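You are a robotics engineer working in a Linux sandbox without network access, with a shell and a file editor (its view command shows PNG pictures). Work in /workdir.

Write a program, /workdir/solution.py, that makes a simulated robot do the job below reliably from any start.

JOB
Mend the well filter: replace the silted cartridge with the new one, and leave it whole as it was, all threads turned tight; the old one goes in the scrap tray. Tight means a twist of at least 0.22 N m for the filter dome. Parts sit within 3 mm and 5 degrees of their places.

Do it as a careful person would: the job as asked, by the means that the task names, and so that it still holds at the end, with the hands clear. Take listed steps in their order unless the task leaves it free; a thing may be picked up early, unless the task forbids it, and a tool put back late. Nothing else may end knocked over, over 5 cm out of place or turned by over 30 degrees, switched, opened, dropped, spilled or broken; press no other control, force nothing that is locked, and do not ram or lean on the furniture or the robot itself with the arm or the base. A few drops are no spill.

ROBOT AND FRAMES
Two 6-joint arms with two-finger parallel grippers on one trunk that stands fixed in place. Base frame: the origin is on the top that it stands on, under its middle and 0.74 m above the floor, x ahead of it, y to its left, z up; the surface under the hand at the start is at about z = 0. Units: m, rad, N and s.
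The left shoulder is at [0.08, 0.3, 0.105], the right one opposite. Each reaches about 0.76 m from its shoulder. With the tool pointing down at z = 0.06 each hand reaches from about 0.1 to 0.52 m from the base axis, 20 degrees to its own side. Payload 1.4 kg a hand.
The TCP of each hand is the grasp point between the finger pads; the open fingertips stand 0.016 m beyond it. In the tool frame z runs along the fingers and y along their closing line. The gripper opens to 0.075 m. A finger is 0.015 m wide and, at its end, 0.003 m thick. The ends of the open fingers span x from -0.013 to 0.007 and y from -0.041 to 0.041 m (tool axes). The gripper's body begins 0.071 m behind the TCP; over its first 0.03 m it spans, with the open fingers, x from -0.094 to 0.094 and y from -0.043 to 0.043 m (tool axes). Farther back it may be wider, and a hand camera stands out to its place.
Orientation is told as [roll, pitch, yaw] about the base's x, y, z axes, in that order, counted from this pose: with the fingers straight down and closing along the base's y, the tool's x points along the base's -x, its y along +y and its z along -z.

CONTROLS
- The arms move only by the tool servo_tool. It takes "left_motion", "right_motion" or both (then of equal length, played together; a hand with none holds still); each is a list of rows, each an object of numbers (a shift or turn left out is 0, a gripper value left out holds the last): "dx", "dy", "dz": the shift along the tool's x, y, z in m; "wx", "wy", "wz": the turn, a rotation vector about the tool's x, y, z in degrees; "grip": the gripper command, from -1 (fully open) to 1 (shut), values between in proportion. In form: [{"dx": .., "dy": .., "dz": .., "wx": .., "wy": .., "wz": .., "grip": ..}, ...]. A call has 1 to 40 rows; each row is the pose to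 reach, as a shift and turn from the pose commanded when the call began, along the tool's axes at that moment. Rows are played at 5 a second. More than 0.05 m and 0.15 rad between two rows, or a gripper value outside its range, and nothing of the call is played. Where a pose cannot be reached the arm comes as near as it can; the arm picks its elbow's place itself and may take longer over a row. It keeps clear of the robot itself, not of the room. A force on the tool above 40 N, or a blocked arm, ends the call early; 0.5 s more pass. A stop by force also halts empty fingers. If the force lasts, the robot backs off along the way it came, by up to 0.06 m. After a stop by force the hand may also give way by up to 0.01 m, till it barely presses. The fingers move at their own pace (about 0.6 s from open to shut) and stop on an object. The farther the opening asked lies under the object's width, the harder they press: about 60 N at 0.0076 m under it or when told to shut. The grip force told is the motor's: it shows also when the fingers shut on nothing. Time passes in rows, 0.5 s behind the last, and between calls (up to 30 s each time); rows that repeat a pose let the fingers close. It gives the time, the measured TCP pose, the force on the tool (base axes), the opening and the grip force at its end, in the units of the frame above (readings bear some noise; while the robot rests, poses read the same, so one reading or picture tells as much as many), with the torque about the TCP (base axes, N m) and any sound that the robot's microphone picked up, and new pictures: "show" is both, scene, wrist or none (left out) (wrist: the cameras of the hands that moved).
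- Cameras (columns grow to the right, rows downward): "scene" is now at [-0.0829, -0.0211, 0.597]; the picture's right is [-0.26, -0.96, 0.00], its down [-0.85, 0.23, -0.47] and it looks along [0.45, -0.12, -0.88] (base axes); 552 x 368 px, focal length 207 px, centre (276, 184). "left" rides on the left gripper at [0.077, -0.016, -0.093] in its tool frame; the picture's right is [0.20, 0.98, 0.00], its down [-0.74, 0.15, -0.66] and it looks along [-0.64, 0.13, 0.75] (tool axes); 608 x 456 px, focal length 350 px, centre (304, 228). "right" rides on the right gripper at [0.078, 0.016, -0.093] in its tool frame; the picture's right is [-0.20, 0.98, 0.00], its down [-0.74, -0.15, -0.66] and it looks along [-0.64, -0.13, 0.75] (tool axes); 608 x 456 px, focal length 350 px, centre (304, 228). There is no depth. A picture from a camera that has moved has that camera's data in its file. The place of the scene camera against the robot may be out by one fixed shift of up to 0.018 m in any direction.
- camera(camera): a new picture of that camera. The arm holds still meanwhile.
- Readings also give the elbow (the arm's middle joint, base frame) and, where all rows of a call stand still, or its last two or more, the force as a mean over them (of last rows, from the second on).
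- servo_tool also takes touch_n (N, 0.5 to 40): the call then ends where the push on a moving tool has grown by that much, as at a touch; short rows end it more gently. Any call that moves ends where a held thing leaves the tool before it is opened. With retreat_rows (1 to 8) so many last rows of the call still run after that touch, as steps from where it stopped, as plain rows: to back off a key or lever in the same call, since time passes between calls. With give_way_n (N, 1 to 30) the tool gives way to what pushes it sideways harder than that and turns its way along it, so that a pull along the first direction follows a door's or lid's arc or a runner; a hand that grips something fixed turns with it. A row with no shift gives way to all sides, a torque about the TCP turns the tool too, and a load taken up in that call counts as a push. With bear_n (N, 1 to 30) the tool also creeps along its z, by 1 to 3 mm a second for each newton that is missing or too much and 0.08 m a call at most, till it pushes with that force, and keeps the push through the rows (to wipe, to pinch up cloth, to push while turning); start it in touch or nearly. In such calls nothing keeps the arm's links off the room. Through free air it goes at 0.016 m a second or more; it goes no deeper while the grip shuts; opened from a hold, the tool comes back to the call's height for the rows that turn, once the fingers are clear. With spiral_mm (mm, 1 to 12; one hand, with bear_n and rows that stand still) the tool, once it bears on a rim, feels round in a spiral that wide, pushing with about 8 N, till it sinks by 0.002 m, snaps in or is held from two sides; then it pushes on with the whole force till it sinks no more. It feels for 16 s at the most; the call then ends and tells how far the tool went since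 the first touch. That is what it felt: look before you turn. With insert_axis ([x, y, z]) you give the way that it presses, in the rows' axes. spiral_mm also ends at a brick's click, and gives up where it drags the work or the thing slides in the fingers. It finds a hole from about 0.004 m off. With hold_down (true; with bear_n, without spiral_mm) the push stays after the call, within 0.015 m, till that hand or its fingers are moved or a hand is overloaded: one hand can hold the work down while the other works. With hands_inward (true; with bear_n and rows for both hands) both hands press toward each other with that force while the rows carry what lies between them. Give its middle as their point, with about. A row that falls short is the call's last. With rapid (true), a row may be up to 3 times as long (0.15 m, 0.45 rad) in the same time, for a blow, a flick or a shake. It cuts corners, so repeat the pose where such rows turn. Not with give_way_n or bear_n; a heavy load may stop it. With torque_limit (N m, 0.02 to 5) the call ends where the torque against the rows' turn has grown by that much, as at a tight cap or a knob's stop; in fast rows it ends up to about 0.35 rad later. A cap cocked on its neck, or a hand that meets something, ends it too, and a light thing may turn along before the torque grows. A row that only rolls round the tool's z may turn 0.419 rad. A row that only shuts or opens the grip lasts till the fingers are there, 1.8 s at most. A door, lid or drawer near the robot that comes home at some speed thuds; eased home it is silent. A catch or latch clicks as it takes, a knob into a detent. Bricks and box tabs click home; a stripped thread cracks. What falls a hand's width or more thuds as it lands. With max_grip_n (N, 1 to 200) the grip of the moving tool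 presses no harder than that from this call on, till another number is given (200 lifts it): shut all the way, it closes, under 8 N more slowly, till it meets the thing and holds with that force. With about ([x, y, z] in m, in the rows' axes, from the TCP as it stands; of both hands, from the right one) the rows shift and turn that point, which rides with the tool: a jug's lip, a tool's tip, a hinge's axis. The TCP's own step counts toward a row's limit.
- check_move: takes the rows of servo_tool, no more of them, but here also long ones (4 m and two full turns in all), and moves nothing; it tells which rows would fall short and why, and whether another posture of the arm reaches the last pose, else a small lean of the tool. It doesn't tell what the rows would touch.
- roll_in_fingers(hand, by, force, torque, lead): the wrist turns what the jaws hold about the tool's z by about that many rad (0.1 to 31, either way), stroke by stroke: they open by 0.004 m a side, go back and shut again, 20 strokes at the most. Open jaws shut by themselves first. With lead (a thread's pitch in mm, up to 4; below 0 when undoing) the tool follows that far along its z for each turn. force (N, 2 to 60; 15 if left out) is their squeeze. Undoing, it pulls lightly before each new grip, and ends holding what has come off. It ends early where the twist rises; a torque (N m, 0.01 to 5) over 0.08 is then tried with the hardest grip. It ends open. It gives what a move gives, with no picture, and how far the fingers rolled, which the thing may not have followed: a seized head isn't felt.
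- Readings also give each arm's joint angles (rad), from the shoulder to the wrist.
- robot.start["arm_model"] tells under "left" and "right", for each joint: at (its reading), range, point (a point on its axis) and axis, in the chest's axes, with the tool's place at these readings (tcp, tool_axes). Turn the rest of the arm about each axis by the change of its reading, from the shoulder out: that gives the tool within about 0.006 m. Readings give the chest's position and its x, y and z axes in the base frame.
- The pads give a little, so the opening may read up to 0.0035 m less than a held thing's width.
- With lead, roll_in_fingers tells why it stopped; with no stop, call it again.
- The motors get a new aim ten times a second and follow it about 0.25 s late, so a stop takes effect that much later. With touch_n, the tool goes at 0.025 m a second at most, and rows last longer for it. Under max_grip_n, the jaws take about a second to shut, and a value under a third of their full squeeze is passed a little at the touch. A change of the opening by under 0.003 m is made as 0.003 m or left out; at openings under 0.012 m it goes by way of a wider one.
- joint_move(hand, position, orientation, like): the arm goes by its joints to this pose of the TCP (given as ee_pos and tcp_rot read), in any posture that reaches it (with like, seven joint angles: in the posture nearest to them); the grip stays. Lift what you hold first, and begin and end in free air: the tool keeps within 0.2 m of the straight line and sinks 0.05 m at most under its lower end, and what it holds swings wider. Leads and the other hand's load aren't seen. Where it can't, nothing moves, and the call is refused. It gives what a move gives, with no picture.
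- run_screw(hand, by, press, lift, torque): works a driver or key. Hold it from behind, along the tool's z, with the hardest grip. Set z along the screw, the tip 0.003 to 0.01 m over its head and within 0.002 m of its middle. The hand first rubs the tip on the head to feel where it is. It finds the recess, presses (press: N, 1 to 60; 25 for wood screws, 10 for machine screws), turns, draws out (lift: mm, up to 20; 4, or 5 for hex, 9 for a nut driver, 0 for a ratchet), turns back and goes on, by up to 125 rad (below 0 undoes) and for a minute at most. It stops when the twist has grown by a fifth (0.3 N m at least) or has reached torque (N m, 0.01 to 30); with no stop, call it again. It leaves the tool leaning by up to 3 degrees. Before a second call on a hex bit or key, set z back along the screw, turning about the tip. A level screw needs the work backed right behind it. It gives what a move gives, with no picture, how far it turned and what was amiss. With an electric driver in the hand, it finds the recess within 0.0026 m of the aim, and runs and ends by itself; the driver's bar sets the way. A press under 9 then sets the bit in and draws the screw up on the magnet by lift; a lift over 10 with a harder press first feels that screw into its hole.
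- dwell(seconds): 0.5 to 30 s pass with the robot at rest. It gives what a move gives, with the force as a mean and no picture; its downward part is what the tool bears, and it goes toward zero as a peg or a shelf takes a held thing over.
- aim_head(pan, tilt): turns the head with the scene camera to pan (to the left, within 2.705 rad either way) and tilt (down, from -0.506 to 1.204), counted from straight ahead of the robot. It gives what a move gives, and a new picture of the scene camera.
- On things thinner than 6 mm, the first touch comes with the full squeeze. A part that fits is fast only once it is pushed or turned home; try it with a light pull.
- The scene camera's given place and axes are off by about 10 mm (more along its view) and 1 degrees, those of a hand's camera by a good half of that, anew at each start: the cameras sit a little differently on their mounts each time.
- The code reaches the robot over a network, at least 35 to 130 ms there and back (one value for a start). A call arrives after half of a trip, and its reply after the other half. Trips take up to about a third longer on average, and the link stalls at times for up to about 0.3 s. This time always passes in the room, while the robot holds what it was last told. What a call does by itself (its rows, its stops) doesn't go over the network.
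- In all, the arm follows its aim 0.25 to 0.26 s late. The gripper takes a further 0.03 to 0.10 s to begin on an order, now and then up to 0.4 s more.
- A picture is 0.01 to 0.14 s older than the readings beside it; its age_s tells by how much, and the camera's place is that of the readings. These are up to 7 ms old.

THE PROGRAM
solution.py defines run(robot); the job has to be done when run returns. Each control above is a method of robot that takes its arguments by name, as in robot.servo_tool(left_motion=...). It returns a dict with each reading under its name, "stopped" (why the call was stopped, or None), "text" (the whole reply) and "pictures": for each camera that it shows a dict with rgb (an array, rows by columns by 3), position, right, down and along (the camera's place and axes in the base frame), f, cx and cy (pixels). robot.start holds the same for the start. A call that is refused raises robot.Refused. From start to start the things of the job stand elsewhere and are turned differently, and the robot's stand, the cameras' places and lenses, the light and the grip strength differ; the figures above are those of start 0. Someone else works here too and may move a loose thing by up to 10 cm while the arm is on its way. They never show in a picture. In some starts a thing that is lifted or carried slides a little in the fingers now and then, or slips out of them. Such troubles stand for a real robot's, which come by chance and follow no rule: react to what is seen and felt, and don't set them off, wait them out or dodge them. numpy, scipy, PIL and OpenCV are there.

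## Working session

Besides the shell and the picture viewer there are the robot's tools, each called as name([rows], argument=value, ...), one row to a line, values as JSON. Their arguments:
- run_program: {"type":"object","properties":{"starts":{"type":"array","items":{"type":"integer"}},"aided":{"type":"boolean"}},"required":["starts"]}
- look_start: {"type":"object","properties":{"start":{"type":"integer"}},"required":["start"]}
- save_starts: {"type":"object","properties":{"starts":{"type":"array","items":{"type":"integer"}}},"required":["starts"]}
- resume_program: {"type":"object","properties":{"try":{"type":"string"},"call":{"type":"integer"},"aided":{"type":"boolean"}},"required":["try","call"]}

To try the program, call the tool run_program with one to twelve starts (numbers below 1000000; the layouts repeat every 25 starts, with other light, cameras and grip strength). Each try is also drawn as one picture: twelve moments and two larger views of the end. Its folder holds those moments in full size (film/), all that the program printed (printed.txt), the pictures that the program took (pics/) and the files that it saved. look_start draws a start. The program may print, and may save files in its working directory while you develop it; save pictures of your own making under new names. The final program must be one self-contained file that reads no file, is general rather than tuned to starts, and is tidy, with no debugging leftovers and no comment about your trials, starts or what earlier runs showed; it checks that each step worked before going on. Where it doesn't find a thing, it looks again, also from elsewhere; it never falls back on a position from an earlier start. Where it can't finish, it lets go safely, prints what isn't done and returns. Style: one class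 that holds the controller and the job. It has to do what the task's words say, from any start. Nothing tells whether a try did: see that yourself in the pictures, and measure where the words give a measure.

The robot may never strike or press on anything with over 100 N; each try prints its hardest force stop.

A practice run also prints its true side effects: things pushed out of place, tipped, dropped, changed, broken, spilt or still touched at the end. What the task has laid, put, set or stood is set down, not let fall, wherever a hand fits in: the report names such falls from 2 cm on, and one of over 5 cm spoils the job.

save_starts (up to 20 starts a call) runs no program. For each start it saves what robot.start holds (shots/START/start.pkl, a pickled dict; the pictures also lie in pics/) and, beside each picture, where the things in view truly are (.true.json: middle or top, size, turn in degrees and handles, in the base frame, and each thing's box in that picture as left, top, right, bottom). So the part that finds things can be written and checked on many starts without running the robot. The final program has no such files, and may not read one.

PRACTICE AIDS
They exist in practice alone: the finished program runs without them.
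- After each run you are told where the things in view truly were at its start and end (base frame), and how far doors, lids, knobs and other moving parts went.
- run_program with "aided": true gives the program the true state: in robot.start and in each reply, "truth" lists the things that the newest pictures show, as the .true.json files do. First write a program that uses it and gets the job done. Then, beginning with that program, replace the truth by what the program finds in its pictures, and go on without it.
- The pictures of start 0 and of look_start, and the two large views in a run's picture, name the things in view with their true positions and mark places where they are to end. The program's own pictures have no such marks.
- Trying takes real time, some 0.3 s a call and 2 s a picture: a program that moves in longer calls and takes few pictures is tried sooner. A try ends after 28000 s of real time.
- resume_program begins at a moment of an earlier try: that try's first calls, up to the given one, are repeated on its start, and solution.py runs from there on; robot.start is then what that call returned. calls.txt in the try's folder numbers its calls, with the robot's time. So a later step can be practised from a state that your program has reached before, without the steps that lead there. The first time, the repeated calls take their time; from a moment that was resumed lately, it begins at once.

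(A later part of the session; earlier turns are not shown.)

```bash
cd /workdir && cat src/c_motion.py
```

```text
    # ------------------------------------------------------------ moving

    def call(self, control, **arguments):
        self.take_readings(getattr(self.robot, control)(**arguments))
        return self.reply

    def play(self, targets, grip=None, **options):
        """Takes the motors through joint targets and tells whether nothing stopped them.

        The aim keeps its lead over the motors and takes up the friction of each joint that reverses.
        """
        arm = self.arm
        aims, lead = [arm.aim], arm.aim - arm.q - FRICTION * arm.sense
        for before, q in zip([arm.q, *targets], targets):
            arm.sense = np.where(abs(q - before) > 0.08 * DEG, np.sign(q - before), arm.sense)
            aim = np.clip(q + lead + FRICTION * arm.sense, *(arm.limits + [[0.015], [-0.015]]))
            shift, turn = gap(self.chain(arm, aims[-1])[0], self.chain(arm, aim)[0])
            aims += list(np.linspace(aims[-1], aim, int(max(norm(shift) / 0.042, norm(turn) / 0.135)) + 2)[1:])
        for first in range(0, len(aims) - 1, 40):
            start, *places = (self.chain(arm, aim)[0] for aim in aims[first:first + 41])
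            steps = (gap(np.eye(4), np.linalg.inv(start) @ place) for place in places)
            rows = [dict(zip(ROW, np.r_[shift, turn / DEG].tolist()), **({"grip": grip} if grip else {}))
                    for shift, turn in steps]
            reply = self.call("servo_tool", **{arm.side + "_motion": rows}, **options)
            stopped = reply["stopped"] or "out of reach" in reply["text"]
            arm.aim = aims[first + len(rows)]
            if stopped or "bear_n" in options:
                arm.aim, arm.sense = arm.q, np.zeros(6)
            self.mind_load()
            if stopped:
                return False
        return True

    def load(self):
        """The thing that the fingers hold, or None."""
        return next((name for name, thing in self.things.items() if thing.on == "hand"), None)

    def holds(self, name):
        return abs(self.arm.width - WIDTHS[name]) < 4 * MM

    def mind_load(self):
        """Breaks off if the load has left the fingers, and records it where it will have landed."""
        name = self.load()
        if name and not self.holds(name):
            place = self.where(name)
            if norm((place[:3, 3] - self.pivot)[:2]) < 0.015:
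                self.set_on(name, upright(self.seat(name)[:3, 3], yaw_of(place)), "filter")
            else:
                self.set_on(name, raised(place, -place[2, 3]))
            raise RuntimeError(f"the {name} slipped out of the fingers")

    def posture(self, arm, goal, q=None, lean=0.0, margin=0.04):
        """Joint angles within the limits for a pose, or None. To reach it, the hand may lean about its load's foot."""
        axis = np.cross(direction(self.bearing(arm, goal[:3, 3])), UP)
        foot, angle = self.where(self.load(), goal) if self.load() else goal, 0.0
        while angle <= lean:
            found = self.solve(arm, turned(goal, axis * angle, foot[:3, 3]), q)
            excess = 0.1 if found is None else max((found - arm.limits[1]).max(), (arm.limits[0] - found).max()) + margin
            if excess <= 0:
                return found
            angle += max(0.4 * excess, 0.3 * DEG)
        return None

    def postures(self, places, lean):
        """Joint angles for one pose after another, or None if any is out of reach."""
        found = [self.arm.q]
        for place in places:
            found.append(self.posture(self.arm, place, found[-1], lean))
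            if found[-1] is None:
                return None
        return found[1:]

    def follow(self, places, lean=12 * DEG, **options):
        targets = self.postures(places, lean)
        if targets is None:
            raise RuntimeError("a pose is out of the arm's reach")
        return self.play(targets, **options)

    def glide(self, goal, step=0.02, **options):
        return self.follow(between(self.tool(), goal, step), **options)

    def slide(self, goal, stage=0.015, **options):
        """Goes straight and slowly to a pose in stages, each of which makes up for what the last one missed."""
        return all(self.glide(place, 3 * MM, **options) for place in between(self.tool(), goal, stage))

    def bear(self, rows=3, **options):
        """Lets the hand creep straight down till something bears it; returns how far it sank."""
        before = self.tool()
        self.play([self.arm.q] * rows, bear_n=8, insert_axis=(-before[2, :3]).tolist(), **options)
        return before[2, 3] - self.tool()[2, 3]

    def sink(self, goal, stage):
        """Goes down to a pose; tells whether it got there. Friction can feign a touch, so each is tried."""
        for _ in range(8):
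            if self.slide(goal, stage, touch_n=10):
                return True
            if self.bear() < 4 * MM:
                break
        return False

    def settle(self, goal, point=(0, 0, 0), tolerance=0.8 * MM):
        """Goes to a pose and makes one point of the tool frame exact, by the big joints, which stick least."""
        arm = self.arm
        self.glide(goal, 4 * MM)
        for _ in range(4):
            here, there = (apply(place, np.array([point]))[0] for place in (self.tool(), goal))
            if not tolerance < norm(there - here) < 8 * MM:
                break
            _, points, axes = self.chain(arm, arm.q)
            step = np.linalg.solve(np.cross(axes[:3], here - points[:3]).T, there - here)
            self.play([arm.q + share * np.r_[step, 0, 0, 0] for share in (0.4, 0.8)])

    def squeeze(self, force):
        """Shuts the fingers with this force, or opens them wide for 0."""
        if force:
            self.play([self.arm.q] * 4, grip=1, max_grip_n=force)
        else:
            self.play([self.arm.q] * 2, grip=-1)

    # ------------------------------------------------------------ keeping clear

    @staticmethod
    def bearing(arm, point):
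        return np.arctan2(*(point - arm.points[0])[1::-1])

    def root(self, name):
        """What a thing rests on in the end: the "hand", or the lowest thing of its stack."""
        while name != "hand" and self.things[name].on:
            name = self.things[name].on
        return name

    def clearance(self, arm, q, ignore=()):
        """The least gap between an arm at these joint angles, with what it holds, and all else."""
        centres, radii = (values[1:] for values in self.spheres(arm, q))
        own = len(centres) - len(HAND) - 2 * len(FINGER)
        for name in self.stack("hand"):
            corners = apply(self.where(name, self.tool(arm, q)), SHAPES[name].corners)
            centres, radii = np.vstack([centres, corners]), np.r_[radii, np.zeros(len(corners))]
        gaps = [(centres[:, 2] - radii).min() + 15 * MM]
        for name in self.things:
            if self.root(name) not in ("hand", *ignore):
                local = apply(np.linalg.inv(self.where(name)), centres)
                gaps.append((distance(SHAPES[name], local) - radii).min() - DOUBT.get(name, 0))
        for other in self.arms:
            first = own if other is arm else 0
            balls, sizes = (values[:2] for values in self.spheres(arm, q)) if first else self.spheres(other, other.rest)
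            balls = np.vstack([balls, apply(self.stand(other), other.points[:1]), POLE[:, :3]])
            sizes = np.r_[sizes, 0.05, POLE[:, 3]]
            gaps.append((norm(centres[first:, None] - balls) - radii[first:, None] - sizes).min() - 8 * MM)
        return min(gaps)

    def route(self, goal, height, dip):
        """Poses up, round the arm's stand at a height, and down; dip draws the middle toward the stand."""
        ends, foot = (self.tool(), goal), self.arm.points[0] * [1, 1, 0]
        tops = [raised(end, height - end[2, 3]) for end in ends]
        bearings = [self.bearing(self.arm, end[:3, 3]) for end in ends]
        first, last = (np.linalg.inv(upright(foot, bearing)) @ top for bearing, top in zip(bearings, tops))
        sweep, radius = wrap(bearings[1] - bearings[0]), max(first[0, 3], last[0, 3])
        count = int(max(abs(sweep) * max(radius / 0.025, 9), dip / 0.008, len(between(first, last, 0.025)))) + 1
        across = []
        for share in np.linspace(0, 1, count + 1)[1:]:
            place = blend(first, last, share)
            place[0, 3] = max(place[0, 3] - dip * np.sin(np.pi * share), min(place[0, 3], 0.15))
            across.append(upright(foot, bearings[0] + sweep * share) @ place)
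        return between(ends[0], tops[0], 0.02), across, between(tops[1], goal, 0.02)

    def travel(self, goal):
        """Goes to a pose by the lowest way that is clear; tells whether there is one."""
        floor, best = max(self.tool()[2, 3], goal[2, 3]), (5 * MM, None)
        for rise, dip in grid([0, 0.02, 0.04, 0.07, 0.1, 0.14], [0, 0.06, 0.13]):
            up, across, down = self.route(goal, floor + rise, dip)
            targets = self.postures(up + across + down, 25 * DEG)
            if targets is not None:
                room = min(self.clearance(self.arm, q) for q in targets[len(up) - 1:len(up + across)])
                best = max(best, (room - 0.05 * rise, targets), key=lambda entry: entry[0])
                if room > 18 * MM:
                    break
        if best[1] is None:
            return False
        return self.play(best[1] + best[1][-1:])

    def go(self, goal):
        if not (self.travel(goal) or self.travel(goal)):
            raise RuntimeError("there is no clear way for the arm")

    @staticmethod
    def hovering(arm, heading=0.0, radius=0.29, height=0.21, tilt=17 * DEG):
        """A pose well above the bench; as it stands, the arm's place of rest."""
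        return hand_pose(arm.points[0] * [1, 1, 0] + radius * direction(heading) + height * UP, heading, tilt)

    def nearest_arm(self):
        return min(self.arms, key=lambda arm: norm(arm.points[0] - self.pivot))

    def use(self, arm):
        """Makes an arm the working one, calibrated, and lets the other rest."""
        if arm is not self.arm:
            self.go(self.hovering(self.arm))
            self.arm.rest, self.arm = self.arm.q, arm
        if not arm.calibrated:
            self.calibrate()

    def approach(self, arm, name, place, tilt, headings=None):
        """The merit and the heading of the best way to hold a thing that stands at a place."""
        point = apply(place, SHAPES[name].grip[None])[0]
        bearing, rise = self.bearing(arm, point), self.headroom(name, place) - 5 * MM
        ignore = [self.root(name)] if self.root(name) != "filter" else []
        ignore += [other for other in ("filter", "tray") if self.stands_in(other, place)]
        best = -np.inf, None
        for heading in bearing + SWINGS if headings is None else headings:
            cost = (6 * abs(wrap(heading - bearing)) + 12 * abs(tilt - 10 * DEG) + 40 * max(tilt - 25 * DEG, 0)) * MM
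            if 20 * MM - cost < best[0]:
                continue
            low = self.posture(arm, hand_pose(point, heading, tilt), arm.zero, margin=0.09)
            high = None if low is None else self.posture(arm, hand_pose(point + rise * UP, heading, tilt), low, 0, 0.06)
            if high is not None:
                room = min(20 * MM, *(self.clearance(arm, q, ignore) for q in (low, high)))
                if room > 2 * MM and room - cost > best[0]:
                    best = room - cost, heading
        return best

    def stands_in(self, name, place):
        local = apply(np.linalg.inv(self.where(name)), place[None, :3, 3])
        return distance(SHAPES[name], local)[0] < 1 * MM

    def headroom(self, name, place):
        """How far a thing has to rise from a place to be free of what is round it."""
        top = CLEAR_HEIGHT[name] if self.stands_in("filter", place) else 0.035 if self.stands_in("tray", place) else 0.012
        return top + 12 * MM - place[2, 3]

    def grips(self, name, target):
        """The ways to take a thing from where it is to a target: merit, arm, the hand's tilt and its heading."""
        place, options = self.where(name), []
        for arm in self.arms:
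            bearing = self.bearing(arm, place[:3, 3])
            ribs = [bearing + wrap(yaw_of(place) - bearing, np.pi)] if name == "dome" else None
            for tilt in TILTS:
                merit, heading = self.approach(arm, name, place, tilt, ribs)
                if heading is not None:
                    merit += self.approach(arm, name, target, tilt)[0] - 10 * MM * (arm is not self.arm)
                    options.append((merit, arm, tilt, heading))
        return [option for option in options if option[0] > -np.inf]

    def plan(self, name, target):
        options = self.grips(name, target)
        if not options:
            raise RuntimeError(f"no hand can take the {name} where it has to go")
        return max(options, key=lambda option: option[0])[1:]
```

```bash
cd /workdir && cat lg.sh mk.sh work/debug.py && ./lg.sh 034_start134 unscrew_the_dome 120 200
```

```text
#!/bin/bash
# lg.sh run from-step [n]: compact log
sed -n "/===== $2/,\$p" /workdir/runs/$1/log.txt | sed 's/  */ /g; s/\[ /[/g; s/ \]/]/g; s/ touch_n=/ T/; s/ max_grip_n=/ G/; s/ tilt / tl /g; s/stopped in row/STOP/; s/(.* hand): the force on the tool//' | cut -c1-${4:-170} | head -${3:-60}
#!/bin/bash
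cd /workdir
if [ "$1" = final ]; then cat src/*.py > solution.py; else cat src/*.py work/debug.py > solution.py; [ -n "$1" ] && echo "RESUME=('$1','$2')" >> solution.py; fi
python -m pyflakes solution.py 2>/dev/null | grep -v "imported but\|redefinition\|RESUME\|never used" ; python -c "import ast;ast.parse(open('solution.py').read())"


# ======================================================== development hooks
import pickle, time, traceback, os
np.set_printoptions(suppress=True, linewidth=200, precision=1)
_TN={'dome':('filter dome',.0485),'screen':('wire screen',.0305),'bung':('sealing bung',.017),'old cartridge':('silted cartridge',.035),'new cartridge':('new cartridge',.035),'tray':('scrap tray',.0175)}
_D=Record(n=0,truth={},T0=None,log=open('log.txt','w'),t0=time.time(),k=0,moves=[],looks={})
def _say(*a): print(_D.n,*a,file=_D.log,flush=True)
def _true(v,name):
    t=_D.truth.get(_TN.get(name,('',))[0])
    if not t or _D.T0 is None or 'filter' not in v.things: return None
    W=v.where('filter')@np.linalg.inv(_D.T0)
    return apply(W,np.array([t['centre']]))[0],t.get('tilt'),t['yaw']*DEG+yaw_of(W)
def _err(v,name):
    t=_true(v,name)
    if t is None or name not in v.things: return ''
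    P=v.where(name); c=apply(P,np.array([[0,0,_TN[name][1]]]))[0]
    return f"err{(c-t[0])*1e3} tilt {np.degrees(np.arccos(min(1,P[2,2]))):.1f}/{t[1]}"+(f" dyaw {wrap(yaw_of(P)-t[2],np.pi)/DEG:.0f} true {wrap(t[2]-yaw_of(v.where('filter')))/DEG:.0f}" if name in('dome','tray') else '')
def _wrap(name,fn):
    old=getattr(FilterService,name); f=lambda self,*a,**k:fn(old,self,*a,**k); f.__name__=name; setattr(FilterService,name,f)
def _call(old,v,control,**k):
    _D.n+=1; q0,aim0=v.arm.q,v.arm.aim; r=old(v,control,**k)
    for t in r.get('truth',[]):
        if 'centre' in t:
            o=_D.truth.get(t['name']); _D.truth[t['name']]=t
    if control=='servo_tool':
        _D.moves.append((v.arm.side,_D.n,q0,aim0,v.arm.q,k)); h=v.arm.side; T=v.tool(); held=v.stack('hand')
        extra=[l for l in r['text'].split('\n') if not l.startswith(('clock','left_','right_','chest','head pan','left joints','right joints','stops so'))]
        tr=''.join(f" <{n[:4]} {_err(v,n)}>" for n in held if _true(v,n) and n!='bung' and _TN[n][0] in [t['name'] for t in r.get('truth',[])])
        _say(f"  t={r['clock']:.0f} {h[0]} n={len(k[h+'_motion'])}",*[f"{a}={b}" for a,b in k.items() if not a.endswith(('motion','axis'))],(T[:3,3]-v.pivot)*1e3,f"yaw {yaw_of(T)/DEG:.0f} tilt {np.degrees(np.arccos(min(1,-T[2,2]))):.1f}",'F',np.round(r[h+'_ft_force']).astype(int),'Mz',r[h+'_moment'][2],'w',r[h+'_grip_width'],tr,*[e[:110] for e in extra if e.strip()])
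    return r
_wrap('call',_call)
def _look(old,v):
    _D.n+=1; _D.looks[_D.n]=pickle.dumps(dict(arms=v.arms,side=v.arm.side,things=v.things,pivot=v.pivot,truth={n:_true(v,n) for n in _TN})); return old(v)
_wrap('look',_look)
def _fit(old,v,shot,spreads,*a,**k):
    before={n:v.where(n) for n in spreads if n in v.things}; T=v.tool()
    ok=old(v,shot,spreads,*a,**k); name=next(iter(spreads))
    _say('  fit',ok,{n[:6]:round(float(c),2) for n,c in getattr(v,'clarity',{}).items()},'tool',gap(T,v.tool())[0]*1e3,'moved',(gap(before[name],v.where(name))[0]*1e3 if name in before else ''),_err(v,name))
    im=(255*(shot.rgb/255.)**0.8).astype(np.uint8); view=np.linalg.inv(v.camera(shot))
    B=[(n,view@v.where(n)) for n in v.things]+[('finger',view@v.tool(shot.arm)@f) for f in v.fingers(shot.arm)]
    for n,p in B:
        seen,px,_=[x[0] for x in v.project(shot,SHAPES[n],p[None])]
        for u in px[v.in_sight(shot,seen,px,B)]: cv2.circle(im,u.round().astype(int),1 if n==name else 0,(0,255,0) if ok else (255,0,255),-1)
    cv2.imwrite(f'fit{_D.n:04d}.jpg',im[...,::-1]); return ok
_wrap('fit',_fit)
def _search(old,v,shot,name,*a,**k):
    P,s=old(v,shot,name,*a,**k); _say('  search',name,'hand' if shot.arm else 'scene',round(float(s),2),(P[:3,3]-v.pivot)*1e3,round(yaw_of(P)/DEG)); return P,s
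_wrap('search',_search)
def _fmt(x):
    if isinstance(x,np.ndarray) and x.shape==(4,4): return f"@{x[:3,3]*1e3}"
    if isinstance(x,Record): return getattr(x,'side','shot')
    if isinstance(x,(float,np.floating)): return f"{x:.3f}"
    if isinstance(x,(list,tuple)): return '('+' '.join(map(_fmt,x))+')'
    return str(x)
def _trace(name,show_in=True):
    def fn(old,v,*a,**k):
        if show_in: _say(name.upper(),*map(_fmt,a),f"[{time.time()-_D.t0:.0f}s]")
        r=old(v,*a,**k)
        if r is not None and r is not True: _say(name,'->',_fmt(r))
        return r
    if hasattr(FilterService,name): _wrap(name,fn)
for _n in 'calibrate find take park scrap insert bring lower grasp let_go free_hand screw_on screw_off scrap_place'.split(): _trace(_n)
for _n in 'plan parking travel twist bear not_red comes_off'.split(): _trace(_n,False)
def _fih(old,v,shot,name):
    b=v.things[name].place; e0=_err(v,name); s=old(v,shot,name); a=v.things[name].place; g=pose(SHAPES[name].grip)
    _say('  inhand',name,round(float(s),2),'slid',gap(b@g,a@g)[0]*1e3,f"{gap(b,a)[1][1]/DEG:.1f}",'was',e0,'now',_err(v,name)); return s
_wrap('find_in_hand',_fih)
def _step(name):
    def fn(old,v,*a,**k):
        d={k:x for k,x in vars(v).items() if k!='robot' and k not in _STEPS}; d['reply']={k:x for k,x in d['reply'].items() if k!='pictures'}
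        pickle.dump((d,_D.n,_D.T0,_D.truth),open(f'state_{name}.pkl','wb')); _say('=====',name); return old(v,*a,**k)
    _wrap(name,fn)
_STEPS='survey_the_bench unscrew_the_dome set_the_dome_aside set_the_screen_aside scrap_the_old_cartridge fit_the_new_cartridge refit_the_screen refit_the_dome tighten_the_dome'.split()
for _n in _STEPS: _step(_n)
def run(robot):
    try:
        if 'RESUME' in globals():
            d,_D.n,_D.T0,_D.truth=pickle.load(open(f'/workdir/runs/{RESUME[0]}/state_{RESUME[1]}.pkl','rb'))
            v=FilterService.__new__(FilterService); vars(v).update(d); v.robot=robot
            for n in _STEPS[:_STEPS.index(RESUME[1])]: setattr(v,n,lambda:None)
        else:
            v=FilterService(robot)
            for t in robot.start.get('truth',[]):
                if 'centre' in t: _D.truth[t['name']]=t
            if 'filter dome' in _D.truth: t=_D.truth['filter dome']; _D.T0=upright([*t['centre'][:2],0],_D.truth.get('wire screen',t)['yaw']*DEG)
        v.work()
    except Exception:
        _say(traceback.format_exc()); print(traceback.format_exc()[-700:])
    pickle.dump(_D.looks,open('looks.pkl','wb')); pickle.dump(_D.moves,open('moves.pkl','wb'))
    print('calls',_D.n,'real',round(time.time()-_D.t0))
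22 ===== unscrew_the_dome
23 t=47 r n=10 [2.7 -0.4 179.1] yaw 34 tl 2.5 F [-1 1 2] Mz -0.06 w 0.075 
24 fit True {'filter': 0.9, 'dome': 0.68} tool [-0.3 0.2 -0.1] moved [-0.5 -0.6 0.1] err[-0.1 -0.3 -0.4] tl 0.2/0 dyaw -0 true 0
24 fit True {'filter': 0.91, 'dome': 0.69} tool [-0.1 -0. -0.] moved [-0.1 0. -0.] err[-0.2 -0.3 -0.5] tl 0.2/0 dyaw -0 true 0
24 SCREW_OFF 18.850 [93s]
25 t=51 r n=13 [-1.1 -2.5 160.4] yaw -44 tl 0.7 F [4 1 3] Mz 0.05 w 0.075 
26 fit True {'filter': 0.9, 'dome': 0.81} tool [0.6 0.5 0.1] moved [-0.3 0.8 0.1] err[-0.3 0.3 -0.4] tl 0.4/0 dyaw -0 true 0
26 fit True {'filter': 0.92, 'dome': 0.83} tool [0. 0. 0.] moved [0. 0. 0.] err[-0.3 0.3 -0.3] tl 0.4/0 dyaw -0 true 0
27 t=52 r n=3 [0.5 1.3 150.9] yaw -46 tl 0.3 F [4 1 2] Mz 0.04 w 0.075 
28 t=53 r n=2 [-0. 0. 149.9] yaw -46 tl 0.2 F [4 2 4] Mz 0.04 w 0.075 
29 t=55 r n=4 G200 [0.5 0.1 149.9] yaw -45 tl 0.6 F [4 5 2] Mz 0.33 w 0.0126 
30 t=60 r n=26 [-0.1 -1.1 152.] yaw 121 tl 0.4 F [1 4 -1] Mz -0.12 w 0.0126 
30 twist -> 2.898
31 t=62 r n=2 [0.5 -0.8 151.7] yaw 122 tl 0.3 F [-1 0 0] Mz 0.09 w 0.0745 
32 t=63 r n=1 [-0.1 -1.1 162.4] yaw 123 tl 0.3 F [-1 -1 -3] Mz -0.06 w 0.0745 
33 t=70 r n=29 [-2.3 0.3 161.5] yaw -58 tl 0.5 F [4 2 2] Mz 0.04 w 0.0745 
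34 fit True {'filter': 0.72, 'dome': 0.79} tool [0.6 0. 0.1] moved [-0.6 0.8 0.1] err[-0.3 0.5 0.2] tl 0.5/0 dyaw -0 true 166
34 fit True {'filter': 0.8, 'dome': 0.8} tool [0.1 0. 0.] moved [0.1 0. 0.] err[-0.2 0.5 0.2] tl 0.5/0 dyaw 0 true 166
35 t=71 r n=3 [0.2 -0.9 153.2] yaw -59 tl 0.3 F [3 1 2] Mz 0.07 w 0.0745 
36 t=72 r n=2 [1.1 0.7 151.3] yaw -59 tl 0.2 F [0 -1 2] Mz 0.05 w 0.0745 
37 t=73 r n=2 [0.1 0.2 151.1] yaw -59 tl 0.2 F [5 3 3] Mz 0.09 w 0.0745 
38 t=75 r n=4 G200 [0.3 0.4 151.2] yaw -59 tl 0.3 F [6 1 3] Mz 0.13 w 0.0126 
39 t=81 r n=28 [-0.7 -0.2 153.6] yaw 122 tl 0.5 F [2 3 -3] Mz -0.1 w 0.0126 
39 twist -> 3.151
40 t=83 r n=2 [-0.4 0.4 153.1] yaw 123 tl 0.5 F [2 2 3] Mz 0.01 w 0.0748 
41 t=83 r n=1 [1. 1.1 165.4] yaw 124 tl 0.2 F [-3 -2 -3] Mz -0.11 w 0.0748 
42 t=90 r n=28 [-2.5 -1.8 162.3] yaw -57 tl 0.8 F [4 2 2] Mz 0.1 w 0.0748 
43 fit True {'filter': 0.78, 'dome': 0.81} tool [0.2 0.6 -0.] moved [-0.4 0.2 -0.2] err[-0.1 0.2 -0.5] tl 0.3/0 dyaw -0 true -13
43 fit True {'filter': 0.78, 'dome': 0.81} tool [0. 0. 0.] moved [0. 0. 0.] err[-0.1 0.2 -0.5] tl 0.3/0 dyaw -0 true -13
44 t=91 r n=3 [0.9 0.9 152.6] yaw -58 tl 0.3 F [4 2 3] Mz 0.07 w 0.0748 
45 t=92 r n=2 [1.2 1.7 153.3] yaw -58 tl 0.4 F [1 0 -4] Mz 0.09 w 0.0748 
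46 t=93 r n=2 [0.5 -0.9 153.3] yaw -59 tl 0.6 F [4 2 2] Mz 0.02 w 0.0748 
47 t=95 r n=4 G200 [0.9 -0.4 152.9] yaw -59 tl 0.8 F [2 0 -1] Mz 0.07 w 0.0126 
48 t=101 r n=28 torque_limit=0.6 [-1.1 -0.1 155.4] yaw 123 tl 0.1 F [2 3 1] Mz -0.15 w 0.0126 
48 twist -> 3.147
49 t=103 r n=2 [-2.4 -1.9 156.1] yaw 124 tl 0.7 F [0 2 1] Mz -0.04 w 0.0745 
50 t=104 r n=1 [-1.1 -0.5 167.4] yaw 124 tl 0.3 F [-2 -1 -3] Mz -0.05 w 0.0745 
51 t=110 r n=29 [-0.2 -2.1 163.4] yaw -57 tl 0.6 F [4 2 2] Mz 0.04 w 0.0745 
52 fit True {'filter': 0.78, 'dome': 0.76} tool [0.1 0.2 -0.2] moved [-0.2 0.4 0.] err[0. 0.3 0.] tl 0.3/0 dyaw 0 true 167
52 fit True {'filter': 0.78, 'dome': 0.76} tool [0. -0. -0.] moved [-0. 0. -0.] err[0. 0.3 -0.] tl 0.3/0 dyaw -0 true 167
53 t=111 r n=3 [0.7 0.9 154.9] yaw -58 tl 0.4 F [4 2 2] Mz 0.07 w 0.0745 
54 t=112 r n=2 [0.6 0.6 154.1] yaw -59 tl 0.6 F [4 2 2] Mz 0.04 w 0.0745 
55 t=114 r n=4 G200 [0.6 0.5 153.9] yaw -59 tl 0.7 F [1 0 1] Mz 0.09 w 0.0126 
56 t=120 r n=28 torque_limit=0.6 [-0.4 -0.7 156.5] yaw 123 tl 0.4 F [3 4 -4] Mz -0.08 w 0.0126 
56 twist -> 3.144
57 t=123 r n=2 [0.3 -0. 156.1] yaw 123 tl 0.3 F [-1 1 0] Mz 0.01 w 0.075 
58 t=123 r n=1 [1.2 0.9 167.2] yaw 124 tl 0.4 F [-2 -2 -4] Mz -0.06 w 0.075 
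59 t=130 r n=29 [-3.4 -1.1 167.] yaw -56 tl 0.6 F [4 1 4] Mz 0.07 w 0.075 
60 fit True {'filter': 0.82, 'dome': 0.8} tool [0.7 0.3 -0.3] moved [-0.3 0.5 -0.1] err[-0.2 0.3 -0.6] tl 0.2/0 dyaw 0 true -13
60 fit True {'filter': 0.86, 'dome': 0.83} tool [-0. -0. -0.] moved [-0. -0. -0.] err[-0.2 0.3 -0.7] tl 0.2/0 dyaw 1 true -13
61 t=131 r n=3 [0.1 1.5 156.9] yaw -58 tl 0.2 F [3 1 3] Mz 0.08 w 0.075 
62 t=132 r n=2 [1.6 1.3 154.9] yaw -58 tl 0.3 F [1 2 3] Mz 0.04 w 0.075 
63 t=133 r n=2 [-0.3 -0. 155.3] yaw -59 tl 0.4 F [4 3 2] Mz 0.06 w 0.075 
64 t=135 r n=4 G200 [0.5 1. 155.2] yaw -59 tl 0.6 F [2 1 1] Mz 0.09 w 0.0126 
65 t=141 r n=28 torque_limit=0.6 [0.1 -1.6 157.9] yaw 122 tl 0.7 F [2 3 -4] Mz -0.13 w 0.0126 
65 twist -> 3.130
66 t=143 r n=2 [1. -1.4 157.5] yaw 123 tl 0.6 F [2 4 3] Mz 0.0 w 0.075 
67 t=144 r n=1 [1.5 -1.4 171.3] yaw 124 tl 0.6 F [-3 -2 -3] Mz -0.07 w 0.075 
68 t=150 r n=29 [-3.4 -1.5 166.9] yaw -56 tl 0.5 F [4 2 2] Mz 0.05 w 0.075 
69 fit True {'filter': 0.83, 'dome': 0.83} tool [0.2 -0.2 0.] moved [-0.3 -0.1 -0.] err[-0.1 -0.1 -0.2] tl 0.2/0 dyaw 0 true 167
69 fit True {'filter': 0.83, 'dome': 0.84} tool [-0. -0. -0.] moved [-0. -0. -0.] err[-0.1 -0.1 -0.2] tl 0.2/0 dyaw 0 true 167
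70 t=152 r n=3 [0.7 1.5 158.2] yaw -58 tl 0.0 F [2 -1 2] Mz 0.08 w 0.075 
71 t=152 r n=2 [1.4 0.8 156.4] yaw -59 tl 0.2 F [0 -1 0] Mz 0.03 w 0.075 
72 t=153 r n=2 [1.8 -0.4 156.5] yaw -59 tl 0.3 F [4 3 3] Mz 0.04 w 0.075 
73 t=154 r n=2 [0.5 -0.9 157.7] yaw -59 tl 0.3 F [4 2 2] Mz 0.02 w 0.075 
74 t=156 r n=4 G200 [0.8 -0.5 158.1] yaw -59 tl 0.6 F [4 2 1] Mz 0.01 w 0.0123 
75 t=162 r n=28 torque_limit=0.6 [-1. 0.4 159.9] yaw 123 tl 0.1 F [3 1 1] Mz -0.11 w 0.0123 
75 twist -> 3.142
76 t=164 r n=2 [-1.8 -0.8 159.2] yaw 124 tl 0.4 F [0 0 -2] Mz -0.09 w 0.075 
77 t=165 r n=1 [-1.2 0.8 169.] yaw 124 tl 0.8 F [1 0 -3] Mz 0.06 w 0.075 
78 t=171 r n=29 [-1.1 -1.7 169.4] yaw -56 tl 0.8 F [3 1 3] Mz 0.09 w 0.075 
79 fit True {'filter': 0.87, 'dome': 0.83} tool [-0.4 -0. -0.1] moved [-0.2 0.1 -0.1] err[-0.1 0.1 -0.8] tl 0.1/0 dyaw 0 true -13
79 fit True {'filter': 0.87, 'dome': 0.85} tool [0. -0. -0.1] moved [-0. -0. -0.1] err[-0.1 0.1 -0.8] tl 0.1/0 dyaw -0 true -13
80 t=173 r n=3 [0.7 1.3 158.9] yaw -59 tl 0.3 F [2 0 1] Mz 0.08 w 0.075 
81 t=174 r n=2 [1.6 0.6 158.8] yaw -59 tl 0.3 F [-2 1 -1] Mz 0.02 w 0.075 
82 t=174 r n=2 [1.3 0.4 159.4] yaw -59 tl 0.5 F [4 2 3] Mz 0.07 w 0.075 
83 t=176 r n=2 [-1. -0.8 158.6] yaw -59 tl 0.4 F [3 2 2] Mz 0.05 w 0.075 
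84 t=176 r n=2 [-0.8 -0.7 158.6] yaw -59 tl 0.4 F [-3 0 -4] Mz 0.06 w 0.075 
85 t=178 r n=4 G200 [0.3 -0.1 158.9] yaw -59 tl 0.7 F [-3 0 -1] Mz 0.03 w 0.0126 
86 t=182 r n=15 torque_limit=0.6 [0.8 0.3 159.7] yaw 33 tl 0.3 F [-2 0 2] Mz -0.16 w 0.0123 
86 twist -> 1.581
87 t=183 r n=4 [-1.3 -1.6 165.4] yaw 34 tl 0.5 F [-4 -2 -5] Mz -0.06 w 0.0123 
88 t=184 r n=4 [1.1 0.7 159.7] yaw 33 tl 0.4 F [1 2 4] Mz 0.12 w 0.0123 
88 comes_off -> True
89 t=186 r n=2 [1.3 1.1 159.3] yaw 33 tl 0.2 F [2 1 3] Mz -0.01 w 0.075 
90 t=187 r n=1 [1.4 1.5 169.4] yaw 33 tl 0.2 F [-4 -2 -3] Mz 0.08 w 0.075 
90 ===== set_the_dome_aside
91 search new cartridge scene 0.12 [128. -62. 0.] 0
91 parking -> @[276.2 -401. 0.]
91 TAKE dome @[276.2 -401. 0.] [310s]
91 plan -> (right 0.332 0.572)
92 t=191 r n=9 [-24.6 -15.9 204.5] yaw 33 tl 18.5 F [1 0 0] Mz 0.07 w 0.075 
93 fit True {'filter': 0.89, 'dome': 0.67} tool [0. -0.2 -0.] moved [0.4 0.1 -0.1] err[0.2 -0.2 -0.6] tl 0.4/0 dyaw 3 true 74
93 fit True {'filter': 0.89, 'dome': 0.73} tool [0. -0.1 -0.] moved [-0.1 -0. -0.] err[0.2 -0.2 -0.6] tl 0.4/0 dyaw 1 true 74
94 t=192 r n=2 [-1.2 -1.6 199.3] yaw 30 tl 19.1 F [-2 -1 -2] Mz 0.06 w 0.075 
94 GRASP dome @[246. -175.4 158.9] [314s]
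95 t=193 r n=5 T10 [-0.4 -0.4 185.] yaw 30 tl 19.4 F [2 1 4] Mz 0.04 w 0.075 
96 t=195 r n=5 T10 [0.3 -0.4 172.6] yaw 30 tl 19.1 F [3 2 4] Mz 0.07 w 0.075 
97 t=197 r n=5 T10 [-1. 0.3 158.7] yaw 30 tl 18.8 F [4 1 4] Mz 0.03 w 0.075 
98 t=197 r n=1 [-0. -0.2 158.9] yaw 30 tl 18.9 F [2 2 1] Mz -0.08 w 0.075 
99 t=199 r n=4 G200 [0.3 -0.1 159.] yaw 31 tl 18.9 F [2 4 2] Mz -0.07 w 0.0126 
100 t=200 r n=4 [0.5 -0.3 161.] yaw 31 tl 18.1 F [-4 0 -40] Mz -0.09 w 0.0126 <dome err[-0.2 -0.7 1.5] tl 0.5/0 dyaw 0 true 75>
101 t=201 r n=7 [0.4 0. 159.4] yaw 30 tl 17.6 F [1 2 -3] Mz -0.06 w 0.0123 <dome err[-0.6 -0.7 -0.2] tl 1.0/0 dyaw 0 true 75> STOP 2  passed its limit at 40 N (the readings are from after the
101 PARK dome @[276.2 -401. 0.] [327s]
101 BRING dome @[276.2 -401. 0.] [327s]
102 inhand dome 0.23 slid [-0.9 0. 0.9] -1.5 was err[-0.6 -0.7 -0.2] tl 1.0/0 dyaw 0 true 75 now err[1.5 0.5 -0.8] tl 0.5/0 dyaw 0 true 75
103 t=203 r n=15 [0. 0.3 160.1] yaw 31 tl 15.9 F [7 3 0] Mz 0.05 w 0.0126 <dome err[-0.4 0.3 -0.1] tl 1.3/0 dyaw 0 true 75> STOP 3  passed its limit at 48 N (the readings are from after the
103 travel -> False
104 t=204 r n=15 [-0. 0.8 160.4] yaw 30 tl 14.7 F [6 2 1] Mz 0.01 w 0.0126 <dome err[-1.4 0.5 0.2] tl 2.5/0 dyaw -0 true 75> STOP 3  passed its limit at 58 N (the readings are from after the
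104 travel -> False
104 FREE_HAND [335s]
105 search new cartridge scene 0.16 [215. 20. 0.] 0
105 parking -> @[276.2 -401. 0.]
105 PARK dome @[276.2 -401. 0.] [338s]
105 BRING dome @[276.2 -401. 0.] [338s]
106 inhand dome 0.2 slid [0.6 0. 0.2] -2.0 was err[-1.4 0.5 0.1] tl 2.5/0 dyaw -0 true 75 now err[-0.3 1.2 -0.3] tl 0.7/0 dyaw -0 true 75
107 t=207 r n=15 [0. 0.8 161.1] yaw 31 tl 13.1 F [6 2 2] Mz 0.06 w 0.0126 <dome err[-1.5 0.4 0.6] tl 2.0/0 dyaw 0 true 75> STOP 3  passed its limit at 48 N (the readings are from after the
107 travel -> False
108 t=208 r n=15 [0.9 -0.4 161.7] yaw 30 tl 11.6 F [6 5 0] Mz -0.02 w 0.0123 <dome err[-1.7 -1.4 1.1] tl 3.5/0 dyaw -0 true 75> STOP 3  passed its limit at 52 N (the readings are from after the
108 travel -> False
```

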